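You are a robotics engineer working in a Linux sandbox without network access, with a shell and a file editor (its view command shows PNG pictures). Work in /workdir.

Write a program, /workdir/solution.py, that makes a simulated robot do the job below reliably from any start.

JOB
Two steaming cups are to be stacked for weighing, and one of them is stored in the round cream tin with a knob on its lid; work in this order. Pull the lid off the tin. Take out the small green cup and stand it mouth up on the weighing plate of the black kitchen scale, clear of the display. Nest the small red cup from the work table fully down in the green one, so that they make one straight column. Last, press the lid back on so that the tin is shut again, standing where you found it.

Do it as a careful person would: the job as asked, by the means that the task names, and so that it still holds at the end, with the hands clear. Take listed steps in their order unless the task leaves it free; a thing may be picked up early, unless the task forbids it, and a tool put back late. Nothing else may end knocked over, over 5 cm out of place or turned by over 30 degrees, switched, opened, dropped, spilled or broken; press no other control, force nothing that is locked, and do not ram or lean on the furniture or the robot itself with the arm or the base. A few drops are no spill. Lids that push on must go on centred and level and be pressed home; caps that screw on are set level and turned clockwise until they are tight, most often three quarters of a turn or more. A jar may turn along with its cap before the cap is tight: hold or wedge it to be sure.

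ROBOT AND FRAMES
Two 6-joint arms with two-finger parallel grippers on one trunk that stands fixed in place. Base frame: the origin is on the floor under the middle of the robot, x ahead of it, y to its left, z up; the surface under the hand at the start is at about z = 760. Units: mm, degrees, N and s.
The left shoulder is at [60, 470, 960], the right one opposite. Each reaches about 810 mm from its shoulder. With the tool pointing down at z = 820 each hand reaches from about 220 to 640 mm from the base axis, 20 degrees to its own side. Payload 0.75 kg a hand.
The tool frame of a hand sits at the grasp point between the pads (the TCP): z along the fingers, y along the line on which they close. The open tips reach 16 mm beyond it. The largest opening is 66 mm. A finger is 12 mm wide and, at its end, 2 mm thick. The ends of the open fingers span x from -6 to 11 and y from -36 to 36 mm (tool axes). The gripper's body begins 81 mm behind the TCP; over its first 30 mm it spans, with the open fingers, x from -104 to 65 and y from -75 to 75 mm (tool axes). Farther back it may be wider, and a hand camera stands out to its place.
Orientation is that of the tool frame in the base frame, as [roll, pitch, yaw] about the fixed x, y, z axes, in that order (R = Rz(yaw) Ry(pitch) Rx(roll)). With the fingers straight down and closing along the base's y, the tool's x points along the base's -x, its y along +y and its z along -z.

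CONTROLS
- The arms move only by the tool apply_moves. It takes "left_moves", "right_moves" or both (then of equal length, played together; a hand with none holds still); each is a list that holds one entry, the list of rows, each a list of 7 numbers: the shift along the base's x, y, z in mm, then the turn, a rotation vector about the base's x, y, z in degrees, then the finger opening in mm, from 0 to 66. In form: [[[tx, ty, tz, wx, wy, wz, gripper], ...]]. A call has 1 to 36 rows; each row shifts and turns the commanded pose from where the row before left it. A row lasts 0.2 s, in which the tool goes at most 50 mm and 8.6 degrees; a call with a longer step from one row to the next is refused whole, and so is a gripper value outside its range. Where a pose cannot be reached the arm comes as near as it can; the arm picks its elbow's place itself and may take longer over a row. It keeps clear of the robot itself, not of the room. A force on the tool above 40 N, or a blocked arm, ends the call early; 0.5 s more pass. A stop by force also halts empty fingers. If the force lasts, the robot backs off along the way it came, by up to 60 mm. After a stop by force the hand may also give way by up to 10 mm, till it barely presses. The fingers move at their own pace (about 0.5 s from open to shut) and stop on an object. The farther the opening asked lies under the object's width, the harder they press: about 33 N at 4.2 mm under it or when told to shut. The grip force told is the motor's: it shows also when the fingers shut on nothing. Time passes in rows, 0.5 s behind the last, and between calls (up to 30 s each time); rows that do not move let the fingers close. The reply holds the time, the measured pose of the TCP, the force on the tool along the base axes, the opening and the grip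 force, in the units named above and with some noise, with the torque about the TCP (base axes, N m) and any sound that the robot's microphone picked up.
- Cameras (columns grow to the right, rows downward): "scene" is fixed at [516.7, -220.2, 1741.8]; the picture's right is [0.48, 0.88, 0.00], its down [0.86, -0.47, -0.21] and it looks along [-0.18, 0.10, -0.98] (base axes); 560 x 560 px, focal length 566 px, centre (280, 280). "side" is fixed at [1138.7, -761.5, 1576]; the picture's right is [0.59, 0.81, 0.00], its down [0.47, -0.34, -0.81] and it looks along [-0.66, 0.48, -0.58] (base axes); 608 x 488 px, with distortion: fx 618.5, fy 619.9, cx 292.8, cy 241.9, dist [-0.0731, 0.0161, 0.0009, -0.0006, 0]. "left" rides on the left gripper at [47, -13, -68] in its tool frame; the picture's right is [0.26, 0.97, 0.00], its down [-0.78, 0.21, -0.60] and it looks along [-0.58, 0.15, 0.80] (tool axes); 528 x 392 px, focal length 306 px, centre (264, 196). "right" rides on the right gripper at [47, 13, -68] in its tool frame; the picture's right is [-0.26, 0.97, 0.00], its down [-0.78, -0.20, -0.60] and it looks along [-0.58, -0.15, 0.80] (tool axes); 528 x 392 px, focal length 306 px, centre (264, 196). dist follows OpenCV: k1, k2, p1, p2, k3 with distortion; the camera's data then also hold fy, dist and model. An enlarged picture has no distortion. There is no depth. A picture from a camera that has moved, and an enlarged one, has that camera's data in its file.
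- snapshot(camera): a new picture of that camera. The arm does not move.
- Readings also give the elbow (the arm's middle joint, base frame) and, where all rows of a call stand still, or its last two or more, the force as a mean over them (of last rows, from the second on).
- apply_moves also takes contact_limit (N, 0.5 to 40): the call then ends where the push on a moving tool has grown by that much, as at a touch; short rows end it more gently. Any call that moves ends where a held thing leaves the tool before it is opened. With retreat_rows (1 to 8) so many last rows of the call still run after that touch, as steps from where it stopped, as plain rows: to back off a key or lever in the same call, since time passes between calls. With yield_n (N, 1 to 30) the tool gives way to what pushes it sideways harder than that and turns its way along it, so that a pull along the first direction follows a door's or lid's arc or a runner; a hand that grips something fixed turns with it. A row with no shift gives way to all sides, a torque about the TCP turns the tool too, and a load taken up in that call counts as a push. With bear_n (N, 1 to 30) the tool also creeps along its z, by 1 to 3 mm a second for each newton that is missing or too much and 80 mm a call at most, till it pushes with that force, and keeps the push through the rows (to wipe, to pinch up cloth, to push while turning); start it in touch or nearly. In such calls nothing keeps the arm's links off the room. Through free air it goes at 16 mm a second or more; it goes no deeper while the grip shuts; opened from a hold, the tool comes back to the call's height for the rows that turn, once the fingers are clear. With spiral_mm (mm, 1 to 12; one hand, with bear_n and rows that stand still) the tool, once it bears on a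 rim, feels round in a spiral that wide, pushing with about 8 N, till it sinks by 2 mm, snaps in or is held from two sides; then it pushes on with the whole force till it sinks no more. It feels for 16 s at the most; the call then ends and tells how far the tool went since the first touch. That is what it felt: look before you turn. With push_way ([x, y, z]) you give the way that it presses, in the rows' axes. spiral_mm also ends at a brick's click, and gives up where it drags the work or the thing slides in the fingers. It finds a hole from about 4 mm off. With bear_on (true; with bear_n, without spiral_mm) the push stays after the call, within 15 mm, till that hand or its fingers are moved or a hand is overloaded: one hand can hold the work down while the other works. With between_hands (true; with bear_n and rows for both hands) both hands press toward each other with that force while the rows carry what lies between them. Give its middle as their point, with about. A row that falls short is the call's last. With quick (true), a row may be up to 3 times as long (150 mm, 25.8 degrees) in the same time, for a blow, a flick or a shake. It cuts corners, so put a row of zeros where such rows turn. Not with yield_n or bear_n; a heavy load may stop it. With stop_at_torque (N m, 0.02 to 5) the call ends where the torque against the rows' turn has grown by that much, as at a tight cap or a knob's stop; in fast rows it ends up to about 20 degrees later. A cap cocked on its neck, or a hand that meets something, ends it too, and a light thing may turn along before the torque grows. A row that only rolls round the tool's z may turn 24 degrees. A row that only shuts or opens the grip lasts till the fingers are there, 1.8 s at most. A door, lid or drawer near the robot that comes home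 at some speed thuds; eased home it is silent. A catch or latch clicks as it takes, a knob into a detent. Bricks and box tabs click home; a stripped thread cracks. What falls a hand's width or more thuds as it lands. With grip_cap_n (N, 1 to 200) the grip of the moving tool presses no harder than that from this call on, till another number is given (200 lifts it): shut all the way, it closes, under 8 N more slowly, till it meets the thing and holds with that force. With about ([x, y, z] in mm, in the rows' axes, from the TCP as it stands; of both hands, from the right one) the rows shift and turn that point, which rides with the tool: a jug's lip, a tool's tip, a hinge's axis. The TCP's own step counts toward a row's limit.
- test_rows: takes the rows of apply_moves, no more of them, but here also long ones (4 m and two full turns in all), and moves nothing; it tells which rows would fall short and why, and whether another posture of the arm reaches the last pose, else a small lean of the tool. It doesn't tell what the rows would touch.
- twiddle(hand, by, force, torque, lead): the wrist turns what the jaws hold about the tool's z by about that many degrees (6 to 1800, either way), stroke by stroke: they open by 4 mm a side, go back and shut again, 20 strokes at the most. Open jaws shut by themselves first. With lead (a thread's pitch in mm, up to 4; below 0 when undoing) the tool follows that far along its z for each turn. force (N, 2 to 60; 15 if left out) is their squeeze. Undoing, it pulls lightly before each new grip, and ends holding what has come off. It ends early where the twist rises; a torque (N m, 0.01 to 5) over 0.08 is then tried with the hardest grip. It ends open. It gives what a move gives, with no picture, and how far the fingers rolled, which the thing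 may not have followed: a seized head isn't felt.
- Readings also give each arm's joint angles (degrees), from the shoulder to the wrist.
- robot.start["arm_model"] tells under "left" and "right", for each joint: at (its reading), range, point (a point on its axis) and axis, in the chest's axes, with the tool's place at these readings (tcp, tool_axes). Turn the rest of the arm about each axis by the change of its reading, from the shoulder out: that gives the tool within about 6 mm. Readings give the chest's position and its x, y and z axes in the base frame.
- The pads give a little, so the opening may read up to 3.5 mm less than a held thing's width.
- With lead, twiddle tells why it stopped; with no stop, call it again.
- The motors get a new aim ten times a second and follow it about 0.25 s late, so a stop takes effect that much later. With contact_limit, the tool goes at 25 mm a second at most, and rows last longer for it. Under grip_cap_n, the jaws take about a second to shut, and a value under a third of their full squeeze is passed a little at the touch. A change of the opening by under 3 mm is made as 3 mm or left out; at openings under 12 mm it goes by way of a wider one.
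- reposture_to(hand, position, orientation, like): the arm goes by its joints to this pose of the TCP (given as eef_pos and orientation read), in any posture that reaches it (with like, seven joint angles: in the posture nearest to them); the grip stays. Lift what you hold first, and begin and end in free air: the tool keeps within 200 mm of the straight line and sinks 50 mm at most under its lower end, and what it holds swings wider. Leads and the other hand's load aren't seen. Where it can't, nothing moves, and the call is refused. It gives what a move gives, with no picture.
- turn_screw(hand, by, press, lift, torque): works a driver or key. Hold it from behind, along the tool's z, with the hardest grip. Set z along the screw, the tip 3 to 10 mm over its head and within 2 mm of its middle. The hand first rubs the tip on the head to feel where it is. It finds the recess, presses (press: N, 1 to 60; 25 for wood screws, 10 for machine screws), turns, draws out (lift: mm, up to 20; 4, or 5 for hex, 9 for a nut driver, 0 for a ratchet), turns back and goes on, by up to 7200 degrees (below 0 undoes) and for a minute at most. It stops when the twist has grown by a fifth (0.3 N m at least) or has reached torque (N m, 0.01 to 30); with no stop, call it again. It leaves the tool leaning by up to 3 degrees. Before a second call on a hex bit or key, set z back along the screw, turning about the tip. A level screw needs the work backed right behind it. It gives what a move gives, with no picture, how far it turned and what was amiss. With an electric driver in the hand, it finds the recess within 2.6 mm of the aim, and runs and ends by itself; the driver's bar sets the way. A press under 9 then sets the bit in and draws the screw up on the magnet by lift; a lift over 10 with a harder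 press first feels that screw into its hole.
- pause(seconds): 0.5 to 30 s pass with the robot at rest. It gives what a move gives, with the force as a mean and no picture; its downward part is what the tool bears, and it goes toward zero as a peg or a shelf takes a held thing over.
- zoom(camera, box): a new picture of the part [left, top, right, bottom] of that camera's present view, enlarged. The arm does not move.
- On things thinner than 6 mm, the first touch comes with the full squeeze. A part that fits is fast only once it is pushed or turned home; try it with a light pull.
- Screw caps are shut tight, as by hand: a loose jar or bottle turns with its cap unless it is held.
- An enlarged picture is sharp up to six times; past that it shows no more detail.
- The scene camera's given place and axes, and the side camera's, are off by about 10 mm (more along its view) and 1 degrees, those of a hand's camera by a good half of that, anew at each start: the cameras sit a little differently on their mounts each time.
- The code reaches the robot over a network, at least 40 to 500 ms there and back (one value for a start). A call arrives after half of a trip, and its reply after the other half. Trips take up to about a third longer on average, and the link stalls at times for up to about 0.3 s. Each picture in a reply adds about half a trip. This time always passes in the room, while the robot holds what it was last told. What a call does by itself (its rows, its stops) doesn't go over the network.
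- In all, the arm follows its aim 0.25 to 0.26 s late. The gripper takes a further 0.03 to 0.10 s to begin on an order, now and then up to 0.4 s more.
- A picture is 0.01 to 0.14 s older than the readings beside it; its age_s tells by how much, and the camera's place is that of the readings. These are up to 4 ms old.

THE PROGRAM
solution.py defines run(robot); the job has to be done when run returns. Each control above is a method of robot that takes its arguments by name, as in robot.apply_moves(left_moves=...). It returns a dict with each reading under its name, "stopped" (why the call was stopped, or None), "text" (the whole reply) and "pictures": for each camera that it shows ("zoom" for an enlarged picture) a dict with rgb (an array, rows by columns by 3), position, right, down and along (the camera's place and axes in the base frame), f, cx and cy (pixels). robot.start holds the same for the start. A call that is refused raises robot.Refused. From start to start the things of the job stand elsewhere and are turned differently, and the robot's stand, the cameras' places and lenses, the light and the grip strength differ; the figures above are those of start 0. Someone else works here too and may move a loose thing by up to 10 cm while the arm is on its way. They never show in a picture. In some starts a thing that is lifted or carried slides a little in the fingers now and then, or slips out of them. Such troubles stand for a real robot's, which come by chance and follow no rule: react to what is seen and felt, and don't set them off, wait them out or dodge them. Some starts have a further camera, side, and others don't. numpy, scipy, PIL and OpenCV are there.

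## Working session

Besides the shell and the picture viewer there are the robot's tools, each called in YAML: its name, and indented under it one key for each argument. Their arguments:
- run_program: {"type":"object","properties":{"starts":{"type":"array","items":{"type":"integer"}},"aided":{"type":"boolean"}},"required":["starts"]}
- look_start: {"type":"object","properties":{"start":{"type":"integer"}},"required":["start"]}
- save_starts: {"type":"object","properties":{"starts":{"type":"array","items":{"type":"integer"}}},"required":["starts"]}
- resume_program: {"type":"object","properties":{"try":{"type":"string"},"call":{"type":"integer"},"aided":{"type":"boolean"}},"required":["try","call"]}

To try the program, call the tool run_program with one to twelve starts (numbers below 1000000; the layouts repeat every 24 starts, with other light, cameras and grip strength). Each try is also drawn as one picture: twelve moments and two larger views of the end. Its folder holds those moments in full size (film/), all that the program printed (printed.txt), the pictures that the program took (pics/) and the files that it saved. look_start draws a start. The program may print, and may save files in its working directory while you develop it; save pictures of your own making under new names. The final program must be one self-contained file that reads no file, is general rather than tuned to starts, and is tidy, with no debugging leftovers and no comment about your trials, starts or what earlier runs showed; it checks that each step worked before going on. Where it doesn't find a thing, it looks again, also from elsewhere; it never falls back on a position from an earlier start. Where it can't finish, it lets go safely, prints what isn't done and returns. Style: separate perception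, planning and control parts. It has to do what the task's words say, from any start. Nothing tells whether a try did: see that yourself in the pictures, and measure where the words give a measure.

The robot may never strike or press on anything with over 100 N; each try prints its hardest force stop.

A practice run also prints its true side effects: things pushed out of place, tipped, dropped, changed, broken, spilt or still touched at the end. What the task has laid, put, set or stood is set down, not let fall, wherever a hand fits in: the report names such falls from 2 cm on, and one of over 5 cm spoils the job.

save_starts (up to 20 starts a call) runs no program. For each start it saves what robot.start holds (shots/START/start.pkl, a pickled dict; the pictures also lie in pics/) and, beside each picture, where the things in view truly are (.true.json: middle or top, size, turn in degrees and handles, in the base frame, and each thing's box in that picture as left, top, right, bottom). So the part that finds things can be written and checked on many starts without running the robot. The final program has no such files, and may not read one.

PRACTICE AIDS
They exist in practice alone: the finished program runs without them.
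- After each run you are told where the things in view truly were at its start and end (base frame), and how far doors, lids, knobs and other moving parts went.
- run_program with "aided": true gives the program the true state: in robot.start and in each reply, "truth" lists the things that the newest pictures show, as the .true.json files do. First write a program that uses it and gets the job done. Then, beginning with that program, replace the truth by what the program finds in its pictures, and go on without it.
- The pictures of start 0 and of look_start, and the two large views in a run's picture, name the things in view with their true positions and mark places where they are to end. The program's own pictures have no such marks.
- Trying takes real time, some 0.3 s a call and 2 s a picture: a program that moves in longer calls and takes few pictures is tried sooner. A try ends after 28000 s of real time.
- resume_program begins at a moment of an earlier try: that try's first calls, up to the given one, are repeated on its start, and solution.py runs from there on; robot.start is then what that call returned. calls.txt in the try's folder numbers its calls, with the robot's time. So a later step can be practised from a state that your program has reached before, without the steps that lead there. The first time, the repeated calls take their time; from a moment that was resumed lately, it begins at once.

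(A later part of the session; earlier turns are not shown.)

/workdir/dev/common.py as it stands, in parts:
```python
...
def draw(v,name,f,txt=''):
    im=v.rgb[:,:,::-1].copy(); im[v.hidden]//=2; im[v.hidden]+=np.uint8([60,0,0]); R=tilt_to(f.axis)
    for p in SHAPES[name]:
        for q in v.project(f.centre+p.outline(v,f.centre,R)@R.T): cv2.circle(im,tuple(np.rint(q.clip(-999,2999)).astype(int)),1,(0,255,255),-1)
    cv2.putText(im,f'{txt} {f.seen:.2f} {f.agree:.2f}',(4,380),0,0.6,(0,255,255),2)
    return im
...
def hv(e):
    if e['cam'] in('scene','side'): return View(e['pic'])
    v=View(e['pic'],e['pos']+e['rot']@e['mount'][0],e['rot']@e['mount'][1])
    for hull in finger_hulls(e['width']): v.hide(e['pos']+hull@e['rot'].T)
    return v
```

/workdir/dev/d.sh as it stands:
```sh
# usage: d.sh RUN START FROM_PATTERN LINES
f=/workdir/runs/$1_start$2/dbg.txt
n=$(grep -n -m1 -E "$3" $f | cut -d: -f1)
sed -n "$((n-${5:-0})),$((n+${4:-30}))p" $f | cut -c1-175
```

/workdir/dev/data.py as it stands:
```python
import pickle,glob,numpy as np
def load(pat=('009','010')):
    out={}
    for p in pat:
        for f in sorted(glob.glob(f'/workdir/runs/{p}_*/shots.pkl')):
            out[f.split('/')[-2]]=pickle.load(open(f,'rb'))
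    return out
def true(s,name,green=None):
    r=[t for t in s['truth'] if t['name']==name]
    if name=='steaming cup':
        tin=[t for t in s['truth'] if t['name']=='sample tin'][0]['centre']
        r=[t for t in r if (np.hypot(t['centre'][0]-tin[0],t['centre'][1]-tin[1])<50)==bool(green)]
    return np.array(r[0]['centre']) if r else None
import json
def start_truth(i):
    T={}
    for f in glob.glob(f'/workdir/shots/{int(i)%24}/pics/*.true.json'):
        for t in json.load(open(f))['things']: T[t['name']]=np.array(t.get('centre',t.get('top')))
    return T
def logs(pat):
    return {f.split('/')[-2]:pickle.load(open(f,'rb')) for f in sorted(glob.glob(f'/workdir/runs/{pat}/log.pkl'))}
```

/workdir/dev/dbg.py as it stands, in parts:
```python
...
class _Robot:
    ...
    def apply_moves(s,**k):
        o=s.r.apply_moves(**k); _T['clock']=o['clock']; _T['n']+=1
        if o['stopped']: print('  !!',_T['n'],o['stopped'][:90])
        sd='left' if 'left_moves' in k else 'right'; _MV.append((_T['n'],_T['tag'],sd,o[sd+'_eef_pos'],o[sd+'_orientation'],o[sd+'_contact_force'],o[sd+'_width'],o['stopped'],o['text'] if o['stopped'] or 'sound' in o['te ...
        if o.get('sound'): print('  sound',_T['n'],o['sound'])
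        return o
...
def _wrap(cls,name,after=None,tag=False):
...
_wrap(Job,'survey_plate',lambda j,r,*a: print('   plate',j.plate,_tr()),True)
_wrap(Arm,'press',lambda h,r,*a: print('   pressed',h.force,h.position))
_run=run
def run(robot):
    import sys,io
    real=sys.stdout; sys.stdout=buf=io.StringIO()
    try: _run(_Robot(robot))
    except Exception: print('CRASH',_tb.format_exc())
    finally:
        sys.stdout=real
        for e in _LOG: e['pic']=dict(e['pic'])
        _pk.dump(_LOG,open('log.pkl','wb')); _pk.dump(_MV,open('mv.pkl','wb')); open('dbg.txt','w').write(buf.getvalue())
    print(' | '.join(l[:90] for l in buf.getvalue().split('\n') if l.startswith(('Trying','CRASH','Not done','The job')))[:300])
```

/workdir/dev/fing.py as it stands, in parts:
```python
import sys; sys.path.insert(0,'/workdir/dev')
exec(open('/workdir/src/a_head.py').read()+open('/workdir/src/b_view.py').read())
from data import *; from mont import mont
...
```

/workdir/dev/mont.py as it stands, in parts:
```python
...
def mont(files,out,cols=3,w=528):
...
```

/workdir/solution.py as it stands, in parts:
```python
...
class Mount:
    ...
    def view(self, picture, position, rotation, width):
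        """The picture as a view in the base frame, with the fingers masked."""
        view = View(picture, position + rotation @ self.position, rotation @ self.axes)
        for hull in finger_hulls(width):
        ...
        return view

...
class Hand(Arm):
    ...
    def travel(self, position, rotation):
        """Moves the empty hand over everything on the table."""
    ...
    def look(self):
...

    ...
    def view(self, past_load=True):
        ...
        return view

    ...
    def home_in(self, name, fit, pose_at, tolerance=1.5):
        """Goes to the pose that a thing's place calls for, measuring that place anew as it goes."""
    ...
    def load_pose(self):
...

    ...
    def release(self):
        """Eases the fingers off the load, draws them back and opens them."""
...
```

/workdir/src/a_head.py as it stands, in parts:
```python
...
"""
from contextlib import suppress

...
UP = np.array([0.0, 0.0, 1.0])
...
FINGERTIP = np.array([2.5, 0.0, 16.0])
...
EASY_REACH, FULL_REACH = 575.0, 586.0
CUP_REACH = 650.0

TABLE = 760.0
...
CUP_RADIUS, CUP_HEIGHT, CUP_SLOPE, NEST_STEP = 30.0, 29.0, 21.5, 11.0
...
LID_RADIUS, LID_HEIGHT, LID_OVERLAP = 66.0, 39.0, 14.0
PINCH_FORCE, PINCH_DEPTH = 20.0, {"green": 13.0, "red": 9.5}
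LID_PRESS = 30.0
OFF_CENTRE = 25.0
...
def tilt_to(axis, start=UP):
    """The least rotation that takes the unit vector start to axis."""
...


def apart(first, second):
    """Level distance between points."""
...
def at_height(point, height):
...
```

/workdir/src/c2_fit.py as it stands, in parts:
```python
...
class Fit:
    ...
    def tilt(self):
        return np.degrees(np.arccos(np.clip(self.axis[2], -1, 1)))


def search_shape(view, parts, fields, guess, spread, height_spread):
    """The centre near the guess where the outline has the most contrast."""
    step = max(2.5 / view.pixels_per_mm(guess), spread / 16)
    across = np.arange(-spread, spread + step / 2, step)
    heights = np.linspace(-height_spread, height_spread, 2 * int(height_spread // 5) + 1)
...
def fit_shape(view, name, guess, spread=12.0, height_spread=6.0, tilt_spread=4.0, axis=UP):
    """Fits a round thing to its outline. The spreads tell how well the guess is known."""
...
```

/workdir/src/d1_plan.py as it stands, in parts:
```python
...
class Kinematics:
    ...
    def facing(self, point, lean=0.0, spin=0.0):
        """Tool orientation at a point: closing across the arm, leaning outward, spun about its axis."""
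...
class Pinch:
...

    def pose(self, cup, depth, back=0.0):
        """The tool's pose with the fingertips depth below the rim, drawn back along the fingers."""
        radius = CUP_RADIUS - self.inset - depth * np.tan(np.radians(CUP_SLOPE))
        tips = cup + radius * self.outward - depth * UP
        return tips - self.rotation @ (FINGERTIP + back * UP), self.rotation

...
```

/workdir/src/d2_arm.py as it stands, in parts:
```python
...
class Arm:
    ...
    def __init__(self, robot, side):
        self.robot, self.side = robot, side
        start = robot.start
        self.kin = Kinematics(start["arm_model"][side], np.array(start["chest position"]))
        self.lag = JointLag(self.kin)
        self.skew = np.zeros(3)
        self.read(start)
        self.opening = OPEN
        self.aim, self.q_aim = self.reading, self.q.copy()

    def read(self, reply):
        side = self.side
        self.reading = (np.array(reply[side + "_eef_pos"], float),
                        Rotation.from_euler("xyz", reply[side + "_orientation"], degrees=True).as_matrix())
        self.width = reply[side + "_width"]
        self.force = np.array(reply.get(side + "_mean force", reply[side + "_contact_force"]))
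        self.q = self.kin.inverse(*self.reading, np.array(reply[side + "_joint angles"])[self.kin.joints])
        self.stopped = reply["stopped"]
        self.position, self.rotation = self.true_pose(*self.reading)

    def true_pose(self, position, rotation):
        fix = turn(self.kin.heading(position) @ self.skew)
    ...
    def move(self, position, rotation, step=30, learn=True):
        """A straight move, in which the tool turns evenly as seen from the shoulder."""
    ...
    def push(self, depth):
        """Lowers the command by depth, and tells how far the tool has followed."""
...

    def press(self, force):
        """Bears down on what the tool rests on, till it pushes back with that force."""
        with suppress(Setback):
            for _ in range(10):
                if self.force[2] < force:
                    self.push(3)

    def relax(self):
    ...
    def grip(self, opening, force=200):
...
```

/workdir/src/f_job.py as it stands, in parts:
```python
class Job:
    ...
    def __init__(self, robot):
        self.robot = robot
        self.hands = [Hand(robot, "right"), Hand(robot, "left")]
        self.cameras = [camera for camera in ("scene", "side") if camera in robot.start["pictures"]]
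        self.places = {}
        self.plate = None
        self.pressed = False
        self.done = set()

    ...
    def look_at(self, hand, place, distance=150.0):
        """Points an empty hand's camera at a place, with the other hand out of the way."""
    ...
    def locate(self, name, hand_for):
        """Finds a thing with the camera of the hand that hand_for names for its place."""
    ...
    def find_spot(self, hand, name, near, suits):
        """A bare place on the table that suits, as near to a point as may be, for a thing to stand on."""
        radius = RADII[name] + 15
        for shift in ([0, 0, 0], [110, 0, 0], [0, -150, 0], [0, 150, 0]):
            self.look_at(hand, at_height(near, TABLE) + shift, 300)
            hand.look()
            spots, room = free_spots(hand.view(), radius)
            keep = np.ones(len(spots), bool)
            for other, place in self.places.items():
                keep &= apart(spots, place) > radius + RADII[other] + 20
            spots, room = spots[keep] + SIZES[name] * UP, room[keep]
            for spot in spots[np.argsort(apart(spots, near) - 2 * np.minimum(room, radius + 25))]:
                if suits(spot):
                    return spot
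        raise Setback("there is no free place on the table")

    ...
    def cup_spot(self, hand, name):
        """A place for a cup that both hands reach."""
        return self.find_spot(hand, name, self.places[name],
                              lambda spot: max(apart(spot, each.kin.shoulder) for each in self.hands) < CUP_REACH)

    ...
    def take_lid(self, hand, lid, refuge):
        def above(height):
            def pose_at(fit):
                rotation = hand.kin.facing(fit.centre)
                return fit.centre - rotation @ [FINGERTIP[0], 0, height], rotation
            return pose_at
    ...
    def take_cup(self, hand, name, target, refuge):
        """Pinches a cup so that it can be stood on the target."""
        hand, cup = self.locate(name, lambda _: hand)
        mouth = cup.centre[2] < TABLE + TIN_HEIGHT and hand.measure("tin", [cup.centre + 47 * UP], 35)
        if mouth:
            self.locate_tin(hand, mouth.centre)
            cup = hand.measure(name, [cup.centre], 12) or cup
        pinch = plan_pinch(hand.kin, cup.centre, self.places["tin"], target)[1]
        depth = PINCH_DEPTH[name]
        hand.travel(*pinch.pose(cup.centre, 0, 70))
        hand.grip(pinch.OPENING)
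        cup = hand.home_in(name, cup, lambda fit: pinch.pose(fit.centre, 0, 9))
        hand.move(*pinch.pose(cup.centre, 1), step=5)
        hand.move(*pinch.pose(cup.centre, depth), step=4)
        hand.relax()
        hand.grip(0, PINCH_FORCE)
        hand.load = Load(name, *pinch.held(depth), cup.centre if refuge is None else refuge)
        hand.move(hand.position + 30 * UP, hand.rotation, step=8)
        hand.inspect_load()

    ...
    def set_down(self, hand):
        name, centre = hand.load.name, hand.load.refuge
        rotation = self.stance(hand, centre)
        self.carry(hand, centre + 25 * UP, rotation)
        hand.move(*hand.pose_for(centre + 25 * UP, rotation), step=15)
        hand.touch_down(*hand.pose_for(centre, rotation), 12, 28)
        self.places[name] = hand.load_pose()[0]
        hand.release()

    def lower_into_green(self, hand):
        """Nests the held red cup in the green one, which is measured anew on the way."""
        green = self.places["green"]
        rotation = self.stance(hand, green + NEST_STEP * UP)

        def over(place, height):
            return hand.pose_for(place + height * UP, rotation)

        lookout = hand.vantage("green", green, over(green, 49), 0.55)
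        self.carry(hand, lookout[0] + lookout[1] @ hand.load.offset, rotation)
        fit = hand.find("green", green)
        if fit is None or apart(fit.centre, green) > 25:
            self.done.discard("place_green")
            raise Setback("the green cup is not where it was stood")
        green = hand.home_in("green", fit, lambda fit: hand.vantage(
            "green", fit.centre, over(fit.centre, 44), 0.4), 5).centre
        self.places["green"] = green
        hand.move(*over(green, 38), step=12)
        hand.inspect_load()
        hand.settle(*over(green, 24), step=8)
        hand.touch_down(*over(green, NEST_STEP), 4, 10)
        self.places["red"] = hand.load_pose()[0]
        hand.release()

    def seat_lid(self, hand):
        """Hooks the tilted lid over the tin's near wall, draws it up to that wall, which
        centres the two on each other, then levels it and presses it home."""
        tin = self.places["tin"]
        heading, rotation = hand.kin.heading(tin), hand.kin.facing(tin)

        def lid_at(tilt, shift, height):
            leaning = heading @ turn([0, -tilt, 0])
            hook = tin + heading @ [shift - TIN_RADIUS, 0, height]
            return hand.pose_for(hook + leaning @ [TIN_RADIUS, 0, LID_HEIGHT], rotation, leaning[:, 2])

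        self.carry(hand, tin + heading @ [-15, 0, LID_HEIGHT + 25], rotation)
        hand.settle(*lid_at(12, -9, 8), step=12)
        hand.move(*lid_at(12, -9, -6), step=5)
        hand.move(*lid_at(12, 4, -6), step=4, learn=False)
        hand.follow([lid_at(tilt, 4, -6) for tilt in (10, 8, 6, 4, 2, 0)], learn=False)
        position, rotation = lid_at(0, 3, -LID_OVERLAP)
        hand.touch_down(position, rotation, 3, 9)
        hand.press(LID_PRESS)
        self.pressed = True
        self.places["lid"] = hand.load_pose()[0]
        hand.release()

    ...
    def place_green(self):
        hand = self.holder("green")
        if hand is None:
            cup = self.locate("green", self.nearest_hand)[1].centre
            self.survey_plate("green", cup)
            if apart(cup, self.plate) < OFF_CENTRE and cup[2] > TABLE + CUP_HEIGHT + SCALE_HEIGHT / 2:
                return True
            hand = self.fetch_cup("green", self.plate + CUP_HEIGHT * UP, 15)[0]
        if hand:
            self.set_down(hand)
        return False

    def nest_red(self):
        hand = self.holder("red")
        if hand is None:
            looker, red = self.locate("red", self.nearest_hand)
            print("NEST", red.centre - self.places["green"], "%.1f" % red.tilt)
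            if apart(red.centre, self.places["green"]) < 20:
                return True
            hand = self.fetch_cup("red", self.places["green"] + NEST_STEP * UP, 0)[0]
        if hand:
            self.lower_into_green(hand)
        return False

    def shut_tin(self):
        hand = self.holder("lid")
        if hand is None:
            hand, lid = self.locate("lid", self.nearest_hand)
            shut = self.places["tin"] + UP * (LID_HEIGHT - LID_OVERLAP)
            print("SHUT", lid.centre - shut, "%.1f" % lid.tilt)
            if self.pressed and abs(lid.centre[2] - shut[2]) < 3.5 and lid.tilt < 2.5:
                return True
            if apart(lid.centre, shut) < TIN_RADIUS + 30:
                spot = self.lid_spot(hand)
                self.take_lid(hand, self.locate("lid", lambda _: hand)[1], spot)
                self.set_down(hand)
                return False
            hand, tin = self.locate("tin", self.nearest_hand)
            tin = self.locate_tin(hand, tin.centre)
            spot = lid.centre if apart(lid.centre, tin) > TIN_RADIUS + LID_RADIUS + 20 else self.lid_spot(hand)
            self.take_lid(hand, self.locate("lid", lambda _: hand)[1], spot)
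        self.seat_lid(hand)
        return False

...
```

```bash
cd /workdir; python3 - <<'E'
def sub(f,a,b,n=1):
    s=open(f).read(); assert a in s,(f,a); open(f,'w').write(s.replace(a,b) if n==0 else s.replace(a,b,n))
F='src/f_job.py'
sub(F,'''        for shift in ([0, 0, 0], [110, 0, 0], [0, -150, 0], [0, 150, 0]):
            self.look_at(hand, at_height(near, TABLE) + shift, 300)''','''        for shift in ([0, 0, 0], [110, 0, 0], [-80, 0, 0], [0, -150, 0], [0, 150, 0]):
            self.look_at(hand, at_height(near, TABLE) + shift, 300)''')
sub(F,'''        """A place for a cup that both hands reach."""
        return self.find_spot(hand, name, self.places[name],
                              lambda spot: max(apart(spot, each.kin.shoulder) for each in self.hands) < CUP_REACH)''',
'''        """A place where one hand can stand a cup for the other to take."""
        def suits(spot):
            return all(apart(spot, each.kin.shoulder) < (STANDING_REACH if each is hand else TAKING_REACH)
                       for each in self.hands)
        return self.find_spot(hand, name, np.array([self.places[name][0] - 170, 0, 0]), suits)''')
sub('src/a_head.py','CUP_REACH = 650.0','STANDING_REACH, TAKING_REACH = 655.0, 680.0')
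sub(F,'        self.pressed = False\n','',0)
sub(F,'        self.pressed = True\n','')
sub(F,'if self.pressed and abs','if hand.snapped and abs')
sub(F,'''        hand.press(LID_PRESS)
''','''        hand.press_home()
''')
sub('src/a_head.py','LID_PRESS = 30.0','LID_PRESS = 34.0')
A='src/d2_arm.py'
sub(A,'''    def press(self, force):
        """Bears down on what the tool rests on, till it pushes back with that force."""
        with suppress(Setback):
            for _ in range(10):
                if self.force[2] < force:
                    self.push(3)
''','''    def press_home(self):
        """Bears down on what the tool rests on: firmly, and harder till it is heard to snap in."""
        with suppress(Setback):
            for _ in range(12):
                if self.force[2] < (0.6 if self.snapped else 1) * LID_PRESS:
                    self.push(2.5)
''')
sub(A,'''        self.stopped = reply["stopped"]
''','''        self.stopped = reply["stopped"]
        for sound in re.findall(r"\\b(snap|pop)\\b", reply["text"].partition("heard")[2]):
            self.snapped = sound == "snap"
''')
sub(A,'''        self.skew = np.zeros(3)
''','''        self.skew = np.zeros(3)
        self.snapped = False
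''')
sub('src/a_head.py','from contextlib','import re\nfrom contextlib')
# pinch and lid grasp follow the thing's axis
P='src/d1_plan.py'
sub(P,'''    def pose(self, cup, depth, back=0.0):''','''    def pose(self, cup, depth, back=0.0, axis=UP):''')
sub(P,'''        tips = cup + radius * self.outward - depth * UP
        return tips - self.rotation @ (FINGERTIP + back * UP), self.rotation''','''        tips, leaning = radius * self.outward - depth * UP, tilt_to(axis)
        return cup + leaning @ (tips - self.rotation @ (FINGERTIP + back * UP)), leaning @ self.rotation''')
sub(F,'''                rotation = hand.kin.facing(fit.centre)
''','''                rotation = tilt_to(fit.rest_axis) @ hand.kin.facing(fit.centre)
''')
sub(F,'''        depth = PINCH_DEPTH[name]
        hand.travel(*pinch.pose(cup.centre, 0, 70))
        hand.grip(pinch.OPENING)
        cup = hand.home_in(name, cup, lambda fit: pinch.pose(fit.centre, 0, 9))
        hand.move(*pinch.pose(cup.centre, 1), step=5)
        hand.move(*pinch.pose(cup.centre, depth), step=4)
''','''        depth = NEST_STEP - 4 if name == "red" and apart(cup.centre, self.places["green"]) < 25 else PINCH_DEPTH[name]
        hand.travel(*pinch.pose(cup.centre, 0, 70, cup.rest_axis))
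        hand.grip(pinch.OPENING)
        cup = hand.home_in(name, cup, lambda fit: pinch.pose(fit.centre, 0, 9, fit.rest_axis))
        for stage in (1, depth):
            hand.move(*pinch.pose(cup.centre, stage, 0, cup.rest_axis), step=4)
''')
sub('src/c2_fit.py','''        return np.degrees(np.arccos(np.clip(self.axis[2], -1, 1)))
''','''        return np.degrees(np.arccos(np.clip(self.axis[2], -1, 1)))

    @property
    def rest_axis(self):
        """The axis, with a tilt too small to be real left out."""
        return self.axis if self.tilt > 5 else UP
''')
sub('src/a_head.py','"red": 9.5','"red": 9.0')
sub(F,'''apart(fit.centre, green) > 25:''','''apart(fit.centre, self.plate) > OFF_CENTRE + 12:''')
sub(F,'''        self.places["red"] = hand.load_pose()[0]
        hand.release()
''','''        hand.release()
        hand.look()
        red = fit_shape(hand.view(), "red", green + NEST_STEP * UP, 12, 10, 8)
        self.places["red"] = red.centre
        print("NEST", red.centre - green, "%.1f" % red.tilt)
        return red.agree > 0.5 and red.tilt < 4 and abs(red.centre[2] - green[2] - NEST_STEP) < 4.5
''')
sub(F,'''"""Nests the held red cup in the green one, which is measured anew on the way."""''','''"""Nests the held red cup in the green one, measured anew on the way. Tells whether it sits right."""''')
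sub(F,'''            looker, red = self.locate("red", self.nearest_hand)
            print("NEST", red.centre - self.places["green"], "%.1f" % red.tilt)
            if apart(red.centre, self.places["green"]) < 20:
                return True
''','''            self.locate("red", self.nearest_hand)
''')
sub(F,'''        if hand:
            self.lower_into_green(hand)
        return False
''','''        return hand is not None and self.lower_into_green(hand)
''')
sub('dev/dbg.py',"_wrap(Arm,'press',lambda h,r,*a: print('   pressed',h.force,h.position))","_wrap(Arm,'press_home',lambda h,r,*a: print('   pressed',h.force,h.position,h.snapped))")
sub('dev/dbg.py',"        if o.get('sound'): print('  sound',_T['n'],o['sound'])","        if 'heard' in o['text']: print('  heard',_T['n'],o['text'].partition('heard')[2])")
sub('dev/dbg.py',"    print(' | '.join(l[:90] for l in buf.getvalue().split('\\n') if l.startswith(('Trying','CRASH','Not done','The job')))[:300])","    print(' | '.join(l[:90].replace('Trying again: ','') for l in dict.fromkeys(buf.getvalue().split('\\n')) if l.startswith(('Trying','CRASH','Not done','The job')))[:400])")
E
cat src/*.py dev/dbg.py > solution.py; python3 -c "import solution"
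```

```text
(no output)
```

run_program:
  starts: [16,20,4,6,7,9,10,11]
  aided: true

```text
start 16: the program ran to its end; ended at 303 s after 217 calls; force stops 0; side effects: none; picture: runs/023_start16/film.png
truly, at the start (base frame, mm): sample tin middle [450.0, -72.0, 800.0], turned -90.0 degrees; kitchen scale pan top [468.0, 128.0, 778.0], turned -90.0 degrees; steaming cup middle [472.0, 273.0, 775.0], turned 161.0 degrees; lid middle [450.0, -72.0, 848.0], turned -90.0 degrees; kitchen scale tare button middle [364.0, 73.0, 779.0], slid to -0.0 (shut 0.0, open 2.0); kitchen scale middle [450.0, 128.0, 769.0], turned -90.0 degrees; raw noodle nest middle [317.0, 505.0, 769.0]
truly, at the end (base frame, mm): sample tin middle [452.0, -71.0, 800.0], turned -90.0 degrees; steaming cup middle [470.0, 113.0, 793.0], turned -5.0 degrees; kitchen scale pan top [468.0, 128.0, 778.0], turned -90.0 degrees; steaming cup middle [470.0, 113.0, 805.0], turned -164.0 degrees; cup top [470.0, 113.0, 782.0], turned -5.0 degrees; raw noodle nest middle [317.0, 505.0, 769.0]; noodle press barrel middle [405.0, 605.0, 799.0], turned -127.0 degrees; raw noodle nest middle [257.0, 563.0, 769.0]; die cap middle [370.0, 632.0, 797.0], turned -127.0 degrees; noodle press plunger middle [440.0, 578.0, 800.0], turned -127.0 degrees; mesh steaming mat middle [355.0, 606.0, 767.0], its own corners [[271.0, 757.0, 774.0], [219.0, 494.0, 774.0], [490.0, 512.0, 765.0], [494.0, 744.0, 773.0]], 100% lying open; bamboo tray middle [376.0, 599.0, 765.0], turned -57.0 degrees; raw noodle nest middle [351.0, 627.0, 768.0]; raw noodle nest middle [273.0, 664.0, 769.0]; raw noodle nest middle [340.0, 722.0, 770.0]; raw noodle nest middle [433.0, 721.0, 770.0]
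truly, parts that move: kitchen scale tare button slides from 0 (shut) to 2 (open) mm: -0 at the start, -0 to -0 on the way, -0 at the end; dial turns from 0 (shut) to 355 (open) degrees: 0 at the start, 0 to 0 on the way, 0 at the end
the green cup is not where it was seen | The job is done.

start 20: the program ran to its end; ended at 282 s after 200 calls; force stops 0; side effects: none; picture: runs/023_start20/film.png
truly, at the start (base frame, mm): sample tin middle [450.0, -282.0, 800.0], turned -90.0 degrees; kitchen scale pan top [468.0, -82.0, 778.0], turned -90.0 degrees; steaming cup middle [527.0, 79.0, 775.0], turned 35.0 degrees; kitchen scale tare button middle [364.0, -137.0, 779.0], slid to -0.0 (shut 0.0, open 2.0); lid middle [450.0, -282.0, 848.0], turned -90.0 degrees; kitchen scale middle [450.0, -82.0, 769.0], turned -90.0 degrees
truly, at the end (base frame, mm): sample tin middle [452.0, -282.0, 800.0], turned -90.0 degrees; steaming cup middle [466.0, -85.0, 793.0], turned -127.0 degrees; kitchen scale pan top [468.0, -82.0, 778.0], turned -90.0 degrees; steaming cup middle [466.0, -86.0, 805.0], turned 37.0 degrees; cup top [466.0, -85.0, 782.0], turned -127.0 degrees; noodle press barrel middle [405.0, 505.0, 799.0], turned -127.0 degrees; raw noodle nest middle [257.0, 463.0, 769.0]; mesh steaming mat middle [355.0, 506.0, 767.0], its own corners [[271.0, 657.0, 774.0], [219.0, 394.0, 774.0], [490.0, 412.0, 765.0], [494.0, 644.0, 773.0]], 100% lying open; raw noodle nest middle [317.0, 405.0, 769.0]; raw noodle nest middle [273.0, 564.0, 769.0]; noodle press plunger middle [440.0, 478.0, 800.0], turned -127.0 degrees; bamboo tray middle [376.0, 499.0, 765.0], turned -57.0 degrees; lid middle [452.0, -282.0, 848.0], turned -90.0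 degrees
truly, parts that move: kitchen scale tare button slides from 0 (shut) to 2 (open) mm: -0 at the start, -0 to -0 on the way, -0 at the end; dial turns from 0 (shut) to 355 (open) degrees: 0 at the start, 0 to 0 on the way, 0 at the end
The job is done.

start 4: the program ran to its end; ended at 227 s after 176 calls; force stops 0; side effects: none; picture: runs/023_start4/film.png
truly, at the start (base frame, mm): sample tin middle [411.0, -160.0, 800.0], turned -90.0 degrees; kitchen scale pan top [429.0, 40.0, 778.0], turned -90.0 degrees; steaming cup middle [470.0, 184.0, 775.0], turned -154.0 degrees; lid middle [411.0, -160.0, 848.0], turned -90.0 degrees; kitchen scale tare button middle [325.0, -15.0, 779.0], slid to -0.0 (shut 0.0, open 2.0); kitchen scale middle [411.0, 40.0, 769.0], turned -90.0 degrees
truly, at the end (base frame, mm): sample tin middle [412.0, -159.0, 800.0], turned -90.0 degrees; steaming cup middle [428.0, 39.0, 793.0], turned -157.0 degrees; kitchen scale pan top [429.0, 40.0, 778.0], turned -90.0 degrees; steaming cup middle [428.0, 39.0, 804.0], turned -106.0 degrees; cup top [428.0, 39.0, 782.0], turned -157.0 degrees; raw noodle nest middle [307.0, 513.0, 769.0]; raw noodle nest middle [367.0, 455.0, 769.0]; mesh steaming mat middle [405.0, 556.0, 767.0], its own corners [[321.0, 707.0, 774.0], [269.0, 444.0, 774.0], [540.0, 462.0, 765.0], [544.0, 694.0, 773.0]], 100% lying open; bamboo tray middle [426.0, 549.0, 765.0], turned -57.0 degrees; lid middle [412.0, -159.0, 848.0], turned -91.0 degrees
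truly, parts that move: kitchen scale tare button slides from 0 (shut) to 2 (open) mm: -0 at the start, -0 to -0 on the way, -0 at the end; dial turns from 0 (shut) to 355 (open) degrees: 0 at the start, 0 to 0 on the way, 0 at the end
The job is done.

start 6: the program ran to its end; ended at 251 s after 175 calls; force stops 0; side effects: none; picture: runs/023_start6/film.png
truly, at the start (base frame, mm): sample tin middle [378.0, -110.0, 800.0], turned -90.0 degrees; kitchen scale pan top [396.0, 90.0, 778.0], turned -90.0 degrees; steaming cup middle [257.0, 229.0, 775.0], turned -152.0 degrees; lid middle [378.0, -110.0, 848.0], turned -90.0 degrees; kitchen scale middle [378.0, 90.0, 769.0], turned -90.0 degrees; kitchen scale tare button middle [292.0, 35.0, 779.0], slid to -0.0 (shut 0.0, open 2.0); raw noodle nest middle [317.0, 505.0, 769.0]; dial middle [768.0, -220.0, 808.0], turned to 0.0 degrees (shut 0.0, open 355.0); noodle press plunger middle [440.0, 578.0, 800.0], turned -127.0 degrees
truly, at the end (base frame, mm): sample tin middle [379.0, -110.0, 800.0], turned -90.0 degrees; steaming cup middle [384.0, 62.0, 793.0], turned -19.0 degrees; kitchen scale pan top [396.0, 90.0, 778.0], turned -90.0 degrees; steaming cup middle [384.0, 62.0, 803.0], turned -118.0 degrees; cup top [384.0, 62.0, 782.0], turned -19.0 degrees; raw noodle nest middle [317.0, 505.0, 769.0]; noodle press barrel middle [405.0, 605.0, 799.0], turned -127.0 degrees; raw noodle nest middle [257.0, 563.0, 769.0]; noodle press plunger middle [440.0, 578.0, 800.0], turned -127.0 degrees; mesh steaming mat middle [355.0, 606.0, 767.0], its own corners [[271.0, 757.0, 774.0], [219.0, 494.0, 774.0], [490.0, 512.0, 765.0], [494.0, 744.0, 773.0]], 100% lying open; bamboo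 tray middle [376.0, 599.0, 765.0], turned -57.0 degrees; lid middle [379.0, -110.0, 847.0], turned -90.0 degrees
truly, parts that move: kitchen scale tare button slides from 0 (shut) to 2 (open) mm: -0 at the start, -0 to -0 on the way, -0 at the end; dial turns from 0 (shut) to 355 (open) degrees: 0 at the start, 0 to 0 on the way, 0 at the end
The job is done.

start 7: the program ran to its end; ended at 259 s after 185 calls; force stops 0; side effects: none; picture: runs/023_start7/film.png
truly, at the start (base frame, mm): sample tin middle [420.0, -160.0, 800.0], turned -90.0 degrees; kitchen scale pan top [438.0, 40.0, 778.0], turned -90.0 degrees; steaming cup middle [261.0, 182.0, 775.0], turned 37.0 degrees; lid middle [420.0, -160.0, 848.0], turned -90.0 degrees; kitchen scale middle [420.0, 40.0, 769.0], turned -90.0 degrees; kitchen scale tare button middle [334.0, -15.0, 779.0], slid to -0.0 (shut 0.0, open 2.0); raw noodle nest middle [317.0, 455.0, 769.0]
truly, at the end (base frame, mm): sample tin middle [424.0, -155.0, 800.0], turned -91.0 degrees; steaming cup middle [446.0, 57.0, 793.0], turned -17.0 degrees; kitchen scale pan top [438.0, 40.0, 778.0], turned -90.0 degrees; steaming cup middle [446.0, 57.0, 804.0], turned 110.0 degrees; cup top [446.0, 57.0, 782.0], turned -17.0 degrees; die cap middle [370.0, 582.0, 797.0], turned -127.0 degrees; noodle press barrel middle [405.0, 555.0, 799.0], turned -127.0 degrees; raw noodle nest middle [317.0, 455.0, 769.0]; raw noodle nest middle [257.0, 513.0, 769.0]; noodle press plunger middle [440.0, 528.0, 800.0], turned -127.0 degrees; raw noodle nest middle [351.0, 577.0, 768.0]; mesh steaming mat middle [355.0, 556.0, 767.0], its own corners [[271.0, 707.0, 774.0], [219.0, 444.0, 774.0], [490.0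, 462.0, 765.0], [494.0, 694.0, 773.0]], 100% lying open; bamboo tray middle [376.0, 549.0, 765.0], turned -57.0 degrees; raw noodle nest middle [273.0, 614.0, 769.0]; raw noodle nest middle [340.0, 672.0, 770.0]; raw noodle nest middle [433.0, 671.0, 770.0]
truly, parts that move: kitchen scale tare button slides from 0 (shut) to 2 (open) mm: -0 at the start, -0 to -0 on the way, -0 at the end
stopped in row 3 (right hand): the held thing left the tool; the commanded p | The job is done.

start 9: the program ran to its end; ended at 255 s after 175 calls; force stops 0; side effects: none; picture: runs/023_start9/film.png
truly, at the start (base frame, mm): sample tin middle [328.0, -160.0, 800.0], turned -90.0 degrees; kitchen scale pan top [346.0, 40.0, 778.0], turned -90.0 degrees; steaming cup middle [315.0, 175.0, 775.0], turned 99.0 degrees; lid middle [328.0, -160.0, 848.0], turned -90.0 degrees; kitchen scale middle [328.0, 40.0, 769.0], turned -90.0 degrees; kitchen scale tare button middle [242.0, -15.0, 779.0], slid to -0.0 (shut 0.0, open 2.0); dial middle [718.0, -270.0, 808.0], turned to 0.0 degrees (shut 0.0, open 355.0); kitchen timer middle [718.0, -270.0, 777.0], turned -90.0 degrees
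truly, at the end (base frame, mm): sample tin middle [329.0, -157.0, 800.0], turned -90.0 degrees; steaming cup middle [354.0, 39.0, 793.0], turned 4.0 degrees; kitchen scale pan top [346.0, 40.0, 778.0], turned -90.0 degrees; steaming cup middle [354.0, 40.0, 804.0], turned 136.0 degrees; cup top [354.0, 39.0, 782.0], turned 4.0 degrees; raw noodle nest middle [307.0, 513.0, 769.0]; die cap middle [420.0, 582.0, 797.0], turned -127.0 degrees; raw noodle nest middle [367.0, 455.0, 769.0]; noodle press barrel middle [455.0, 555.0, 799.0], turned -127.0 degrees; raw noodle nest middle [401.0, 577.0, 768.0]; mesh steaming mat middle [405.0, 556.0, 767.0], its own corners [[321.0, 707.0, 774.0], [269.0, 444.0, 774.0], [540.0, 462.0, 765.0], [544.0, 694.0, 773.0]], 100% lying open; bamboo tray middle [426.0, 549.0, 765.0], turned -57.0 degrees; noodle press plunger middle [490.0, 528.0, 800.0], turned -127.0 degrees; lid middle [329.0, -157.0, 848.0], turned -91.0 degrees
truly, parts that move: kitchen scale tare button slides from 0 (shut) to 2 (open) mm: -0 at the start, -0 to -0 on the way, -0 at the end; dial turns from 0 (shut) to 355 (open) degrees: 0 at the start, 0 to 0 on the way, 0 at the end
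The job is done.

start 10: the program ran to its end; ended at 247 s after 192 calls; force stops 0; side effects: none; picture: runs/023_start10/film.png
truly, at the start (base frame, mm): sample tin middle [450.0, -294.0, 800.0], turned -90.0 degrees; kitchen scale pan top [468.0, -94.0, 778.0], turned -90.0 degrees; steaming cup middle [318.0, 148.0, 775.0], turned 56.0 degrees; lid middle [450.0, -294.0, 848.0], turned -90.0 degrees; kitchen scale middle [450.0, -94.0, 769.0], turned -90.0 degrees; kitchen scale tare button middle [364.0, -149.0, 779.0], slid to -0.0 (shut 0.0, open 2.0)
truly, at the end (base frame, mm): sample tin middle [453.0, -292.0, 800.0], turned -91.0 degrees; steaming cup middle [476.0, -94.0, 793.0], turned -115.0 degrees; kitchen scale pan top [468.0, -94.0, 778.0], turned -90.0 degrees; steaming cup middle [476.0, -94.0, 805.0], turned 4.0 degrees; cup top [476.0, -94.0, 782.0], turned -115.0 degrees; raw noodle nest middle [317.0, 505.0, 769.0]; noodle press barrel middle [405.0, 605.0, 799.0], turned -127.0 degrees; raw noodle nest middle [257.0, 563.0, 769.0]; die cap middle [370.0, 632.0, 797.0], turned -127.0 degrees; noodle press plunger middle [439.0, 578.0, 800.0], turned -127.0 degrees; lid middle [453.0, -292.0, 848.0], turned -91.0 degrees; mesh steaming mat middle [355.0, 606.0, 767.0], its own corners [[271.0, 757.0, 774.0], [219.0, 494.0, 774.0], [489.0, 512.0, 765.0], [493.0, 744.0, 773.0]], 100% lying open; bamboo tray middle [376.0, 599.0, 765.0], turned -57.0 degrees; raw noodle nest middle [351.0, 627.0, 768.0]; raw noodle nest middle [273.0, 664.0, 769.0]; raw noodle nest middle [340.0, 722.0, 770.0]
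truly, parts that move: kitchen scale tare button slides from 0 (shut) to 2 (open) mm: -0 at the start, -0 to -0 on the way, -0 at the end; dial turns from 0 (shut) to 355 (open) degrees: 0 at the start, 0 to 0 on the way, 0 at the end
stopped in row 6 (right hand): the held thing left the tool; the commanded p | The job is done.

start 11: the program ran to its end; ended at 1576 s after 1009 calls; force stops 0; side effects: cup tipped; picture: runs/023_start11/film.png
truly, at the start (base frame, mm): sample tin middle [411.0, -160.0, 800.0], turned -90.0 degrees; kitchen scale pan top [429.0, 40.0, 778.0], turned -90.0 degrees; steaming cup middle [354.0, 194.0, 775.0], turned 66.0 degrees; lid middle [411.0, -160.0, 848.0], turned -90.0 degrees; kitchen scale tare button middle [325.0, -15.0, 779.0], slid to -0.0 (shut 0.0, open 2.0); kitchen scale middle [411.0, 40.0, 769.0], turned -90.0 degrees
truly, at the end (base frame, mm): sample tin middle [411.0, -160.0, 800.0], turned -90.0 degrees; steaming cup middle [428.0, 41.0, 793.0], turned -18.0 degrees; kitchen scale pan top [429.0, 40.0, 778.0], turned -90.0 degrees; steaming cup middle [459.0, -13.0, 801.0], turned -162.0 degrees; cup top [428.0, 41.0, 782.0], turned -18.0 degrees; raw noodle nest middle [367.0, 455.0, 769.0]; die cap middle [420.0, 582.0, 797.0], turned -127.0 degrees; noodle press barrel middle [455.0, 555.0, 799.0], turned -127.0 degrees; raw noodle nest middle [401.0, 577.0, 768.0]; mesh steaming mat middle [405.0, 556.0, 767.0], its own corners [[321.0, 707.0, 774.0], [269.0, 444.0, 774.0], [539.0, 462.0, 765.0], [543.0, 694.0, 773.0]], 100% lying open; lid middle [453.0, -381.0, 782.0], turned -119.0 degrees; bamboo tray middle [426.0, 549.0, 765.0], turned -57.0 degrees; noodle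 press plunger middle [489.0, 528.0, 800.0], turned -127.0 degrees; raw noodle nest middle [390.0, 672.0, 770.0]; raw noodle nest middle [482.0, 671.0, 770.0]
truly, parts that move: kitchen scale tare button slides from 0 (shut) to 2 (open) mm: -0 at the start, -0 to -0 on the way, -0 at the end; dial turns from 0 (shut) to 355 (open) degrees: 0 at the start, 0 to 0 on the way, 0 at the end
stopped in row 15 (left hand): the held thing left the tool; the commanded p | the red cup is not to be found | Not done: nest the red cup in the green one; press the lid back on the tin
```

```bash
cd /workdir; grep -E "plate|scale #|gap|set_down|  load" runs/023_start6/dbg.txt | cut -c1-150 | sed -n '4,14p'; echo; grep -E "plate|scale #|!!" runs/023_start7/dbg.txt | cut -c1-150; echo; sh dev/d.sh 023 16 "Trying" 3 7| cut -c1-150; echo; sh dev/d.sh 023 11 '!!' 9 3 | cut -c1-170; cd dev; cat > v6.py <<'E'
from common import *
L=pickle.load(open('/workdir/runs/023_start11/log.pkl','rb'))
es=[e for e in L if any(t['name']=='steaming cup' and t['tilt']>20 and t['centre'][2]<805 and t['centre'][1]>-100 for t in e['truth'])][:6]
print([(e['n'],e['cam']) for e in es],[t for t in es[0]['truth'] if t['name']=='steaming cup'])
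mont([e['pic']['rgb'][:,:,::-1].copy() for e in es[:3]],'/workdir/view/m.png',3,500)
E
python3 v6.py
```

```text
   gap -0.6 F [-4.  -1.9 13.4]
 #45 t=62 survey_plate green
     scale #47 (array([377.5,  83.7, 778. ]), 'ag 0.47')
   plate [396.7  81.7 778. ] tin[378,-110,800] cup[378,-110,779] cup[257,229,775] lid[414,-318,782]
   load [  0.4 -34.1  20.4] [  8.8 -21. ] w 1.9 tin[378,-110,800] cup[382,-111,804]/21 cup[257,229,775] ale[378,90,769] lid[414,-318,782]
 #65 t=89 set_down right
   load [ -0.3 -38.   29.6] [  7.7 -19.3] w 1.9 tin[378,-110,800] cup[386,73,819]/8 cup[257,229,775] ale[378,90,769] lid[414,-318,782]
   gap -10.7 F [1.7 2.8 6.7]
 #90 t=134 survey_plate green
     scale #92 (array([377.6,  83.3, 778. ]), 'ag 0.51')
   plate [395.8  89.5 778. ] tin[378,-110,800] cup[384,66,793] cup[257,229,775] lid[414,-318,782]

 #47 t=63 survey_plate green
     scale #49 (array([442.4,  36.5, 778. ]), 'ag 0.72')
   plate [434.7  48.5 778. ] tin[420,-160,800] cup[420,-160,779] cup[261,182,775] lid[417,-370,782]
  !! 70 stopped in row 3 (right hand): the held thing left the tool; the commanded pose is now the
 #88 t=128 survey_plate green
     scale #90 (array([442.5,  36.4, 778. ]), 'ag 0.72')
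   plate [439.3  38.6 778. ] tin[420,-160,800] cup[448,57,793] cup[261,182,775] lid[417,-370,782]

 #90 t=128 take_cup green left
 #90 t=128 locate green
     fit #92 green [282.2   6.7 789.3] d [0.9 0.  0.3] ax [-0.  -0.2] 1.00 0.90 
     fit #92 green [282.2   6.8 789.3] d [  2.2  -5.7 -10.7] ax [ 0.  -0.2] 1.00 0.91 
   at [282.3   6.6 789.4] /0.1 left skew [ 1.2 -0.2  0. ]  tin[450,-72,800] cup[280,5,775] cup[472,273,775] ale[450,128,769] lid[479,-297,782]
     fit #92 tin [305.7   6.1 837.7] d [23.5 -0.5  1.3] ax [ 0.4 -0.3] 0.87 0.13 BAD
     fit #96 green [276.5  15.5 789.4] d [-5.8  9.   0. ] ax [-0. -0.] 0.62 0.00 BAD
Trying again: the green cup is not where it was seen
 #96 t=138 recover
#100 t=143 place_green
 #100 t=143 locate green

     fit #108 red [355.5 191.3 818.5] d [ 2.3  0.1 -2.1] ax [-0.9 -0.1] 0.52 0.83 
   load [  0.9 -25.6  18.6] [ -0.  -22.3] w 1.9 tin[411,-160,800] cup[428,40,793] cup[356,193,805]/1 ale[411,40,769] lid[453,-381,782]
 #108 t=143 lower_into_green left
  !! 110 stopped in row 15 (left hand): the held thing left the tool; the commanded pose is now the
Trying again: stopped in row 15 (left hand): the held thing left the tool; the commanded pose is now the measured one
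 #110 t=149 recover
     fit #112 red [455.7  20.2 869.7] d [0.3 0.8 0. ] ax [-1.6  0.4] 0.51 0.00 BAD
     fit #112 red [453.5  26.7 869.7] d [-1.8  7.4  0. ] ax [-1.6  0.4] 0.49 0.05 BAD
     fit #112 red [453.2  26.8 870.3] d [-2.1  7.5  0.6] ax [-1.4  1.1] 0.49 0.07 BAD
#116 t=155 nest_red
 #116 t=155 locate red
     fit #119 red [369.6 181.  791. ] d [12.6 -9.7 -0. ] ax [0. 0.] 1.00 0.00 BAD
     fit #119 red [480.  -48.8 799.1] d [ 12.5 -18.8  -0.9] ax [-1.2 -9.2] 1.00 0.46 BAD
[(112, 'left'), (119, 'left'), (122, 'right'), (124, 'scene'), (126, 'right'), (128, 'side')] [{'name': 'steaming cup', 'centre': [428.0, 41.0, 793.0], 'size': [61.0, 61.0, 29.0], 'yaw': -18.0, 'tilt': 0, 'foot_top_z': [778.0, 807.0]}, {'name': 'steaming cup', 'centre': [459.0, -13.0, 801.0], 'size': [61.0, 61.0, 29.0], 'yaw': -162.0, 'tilt': 61, 'foot_top_z': [762.0, 839.0]}]
```

View /workdir/view/m.png

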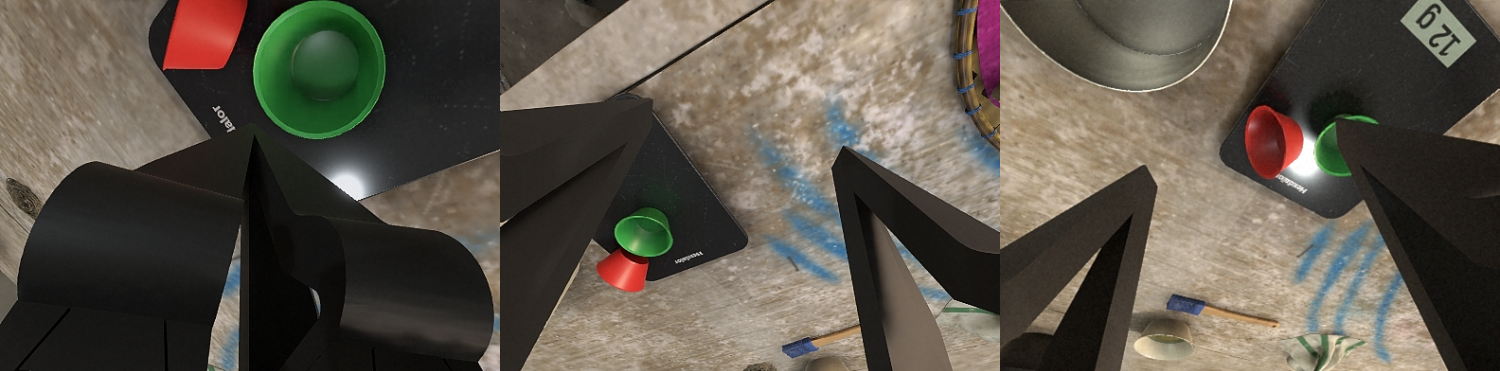

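```bash
cd /workdir; sh dev/d.sh 023 6 "take_cup green" 32 | grep -E "fit|load" | tail -12 | cut -c1-130; cd dev; cat > v7.py <<'E'
from common import *
ims=[]
for k,ns in (('6',None),('16',[96])):
    L=pickle.load(open(f'/workdir/runs/023_start{k}/log.pkl','rb'))
    es=[e for e in L if (e['n'] in ns if ns else e.get('load') and e['load'][0]=='green')][:2]
    for e in es:
        v=hv(e)
        if e['load']:
            c=e['pos']+e['rot']@e['load'][1]; ax=e['rot']@e['load'][2]
            f=fit_shape(v,'green',c,12,12,12,ax); ims.append(draw(v,'green',f,str(e['n'])))
        else: ims.append(v.rgb[:,:,::-1].copy())
mont(ims,'/workdir/view/m.png',3,528)
E
python3 v7.py
```

```text
     fit #57 green [ 382.7 -111.5  792.4] d [ 0.3 -0.2 -0.6] ax [ 0.1 -0.1] 0.77 0.77 
     fit #59 green [ 382.7 -111.5  792.4] d [ 0.  -0.1 -0. ] ax [ 0.1 -0.2] 0.79 0.79 
     fit #65 green [ 392.3 -115.2  813.7] d [-1.   1.5  0.6] ax [17.6 -8.4] 0.52 0.60 
     fit #65 green [ 403.1 -117.1  799.3] d [  9.9  -0.4 -13.8] ax [ 15.5 -14.3] 0.52 0.60 
     fit #65 green [ 399.8 -117.   805.9] d [ 6.6 -0.3 -7.3] ax [ 15.1 -16.6] 0.50 0.60 
   load [  0.4 -34.1  20.4] [  8.8 -21. ] w 1.9 tin[378,-110,800] cup[382,-111,804]/21 cup[257,229,775] ale[378,90,769] lid[414,-3
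     fit #69 green [396.5  84.1 826.1] d [ 1.9  1.7 -2. ] ax [1.  0.7] 0.51 0.63 
     fit #69 green [399.3  87.7 820.9] d [ 4.6  5.3 -7.3] ax [-1.6 -0.2] 0.54 0.63 
     fit #69 green [396.9  84.6 825.6] d [ 2.2  2.2 -2.6] ax [0.9 1.4] 0.52 0.57 
   load [ -0.3 -38.   29.6] [  7.7 -19.3] w 1.9 tin[378,-110,800] cup[386,73,819]/8 cup[257,229,775] ale[378,90,769] lid[414,-318,
     fit #90 green [382.9  70.6 808.3] d [-13.9 -12.5  11.9] ax [ 1.5 -1. ] 1.00 0.93 
     fit #90 green [382.9  70.6 808.3] d [-2.1  0.6  8.3] ax [ 1.5 -1. ] 1.00 0.91 
```

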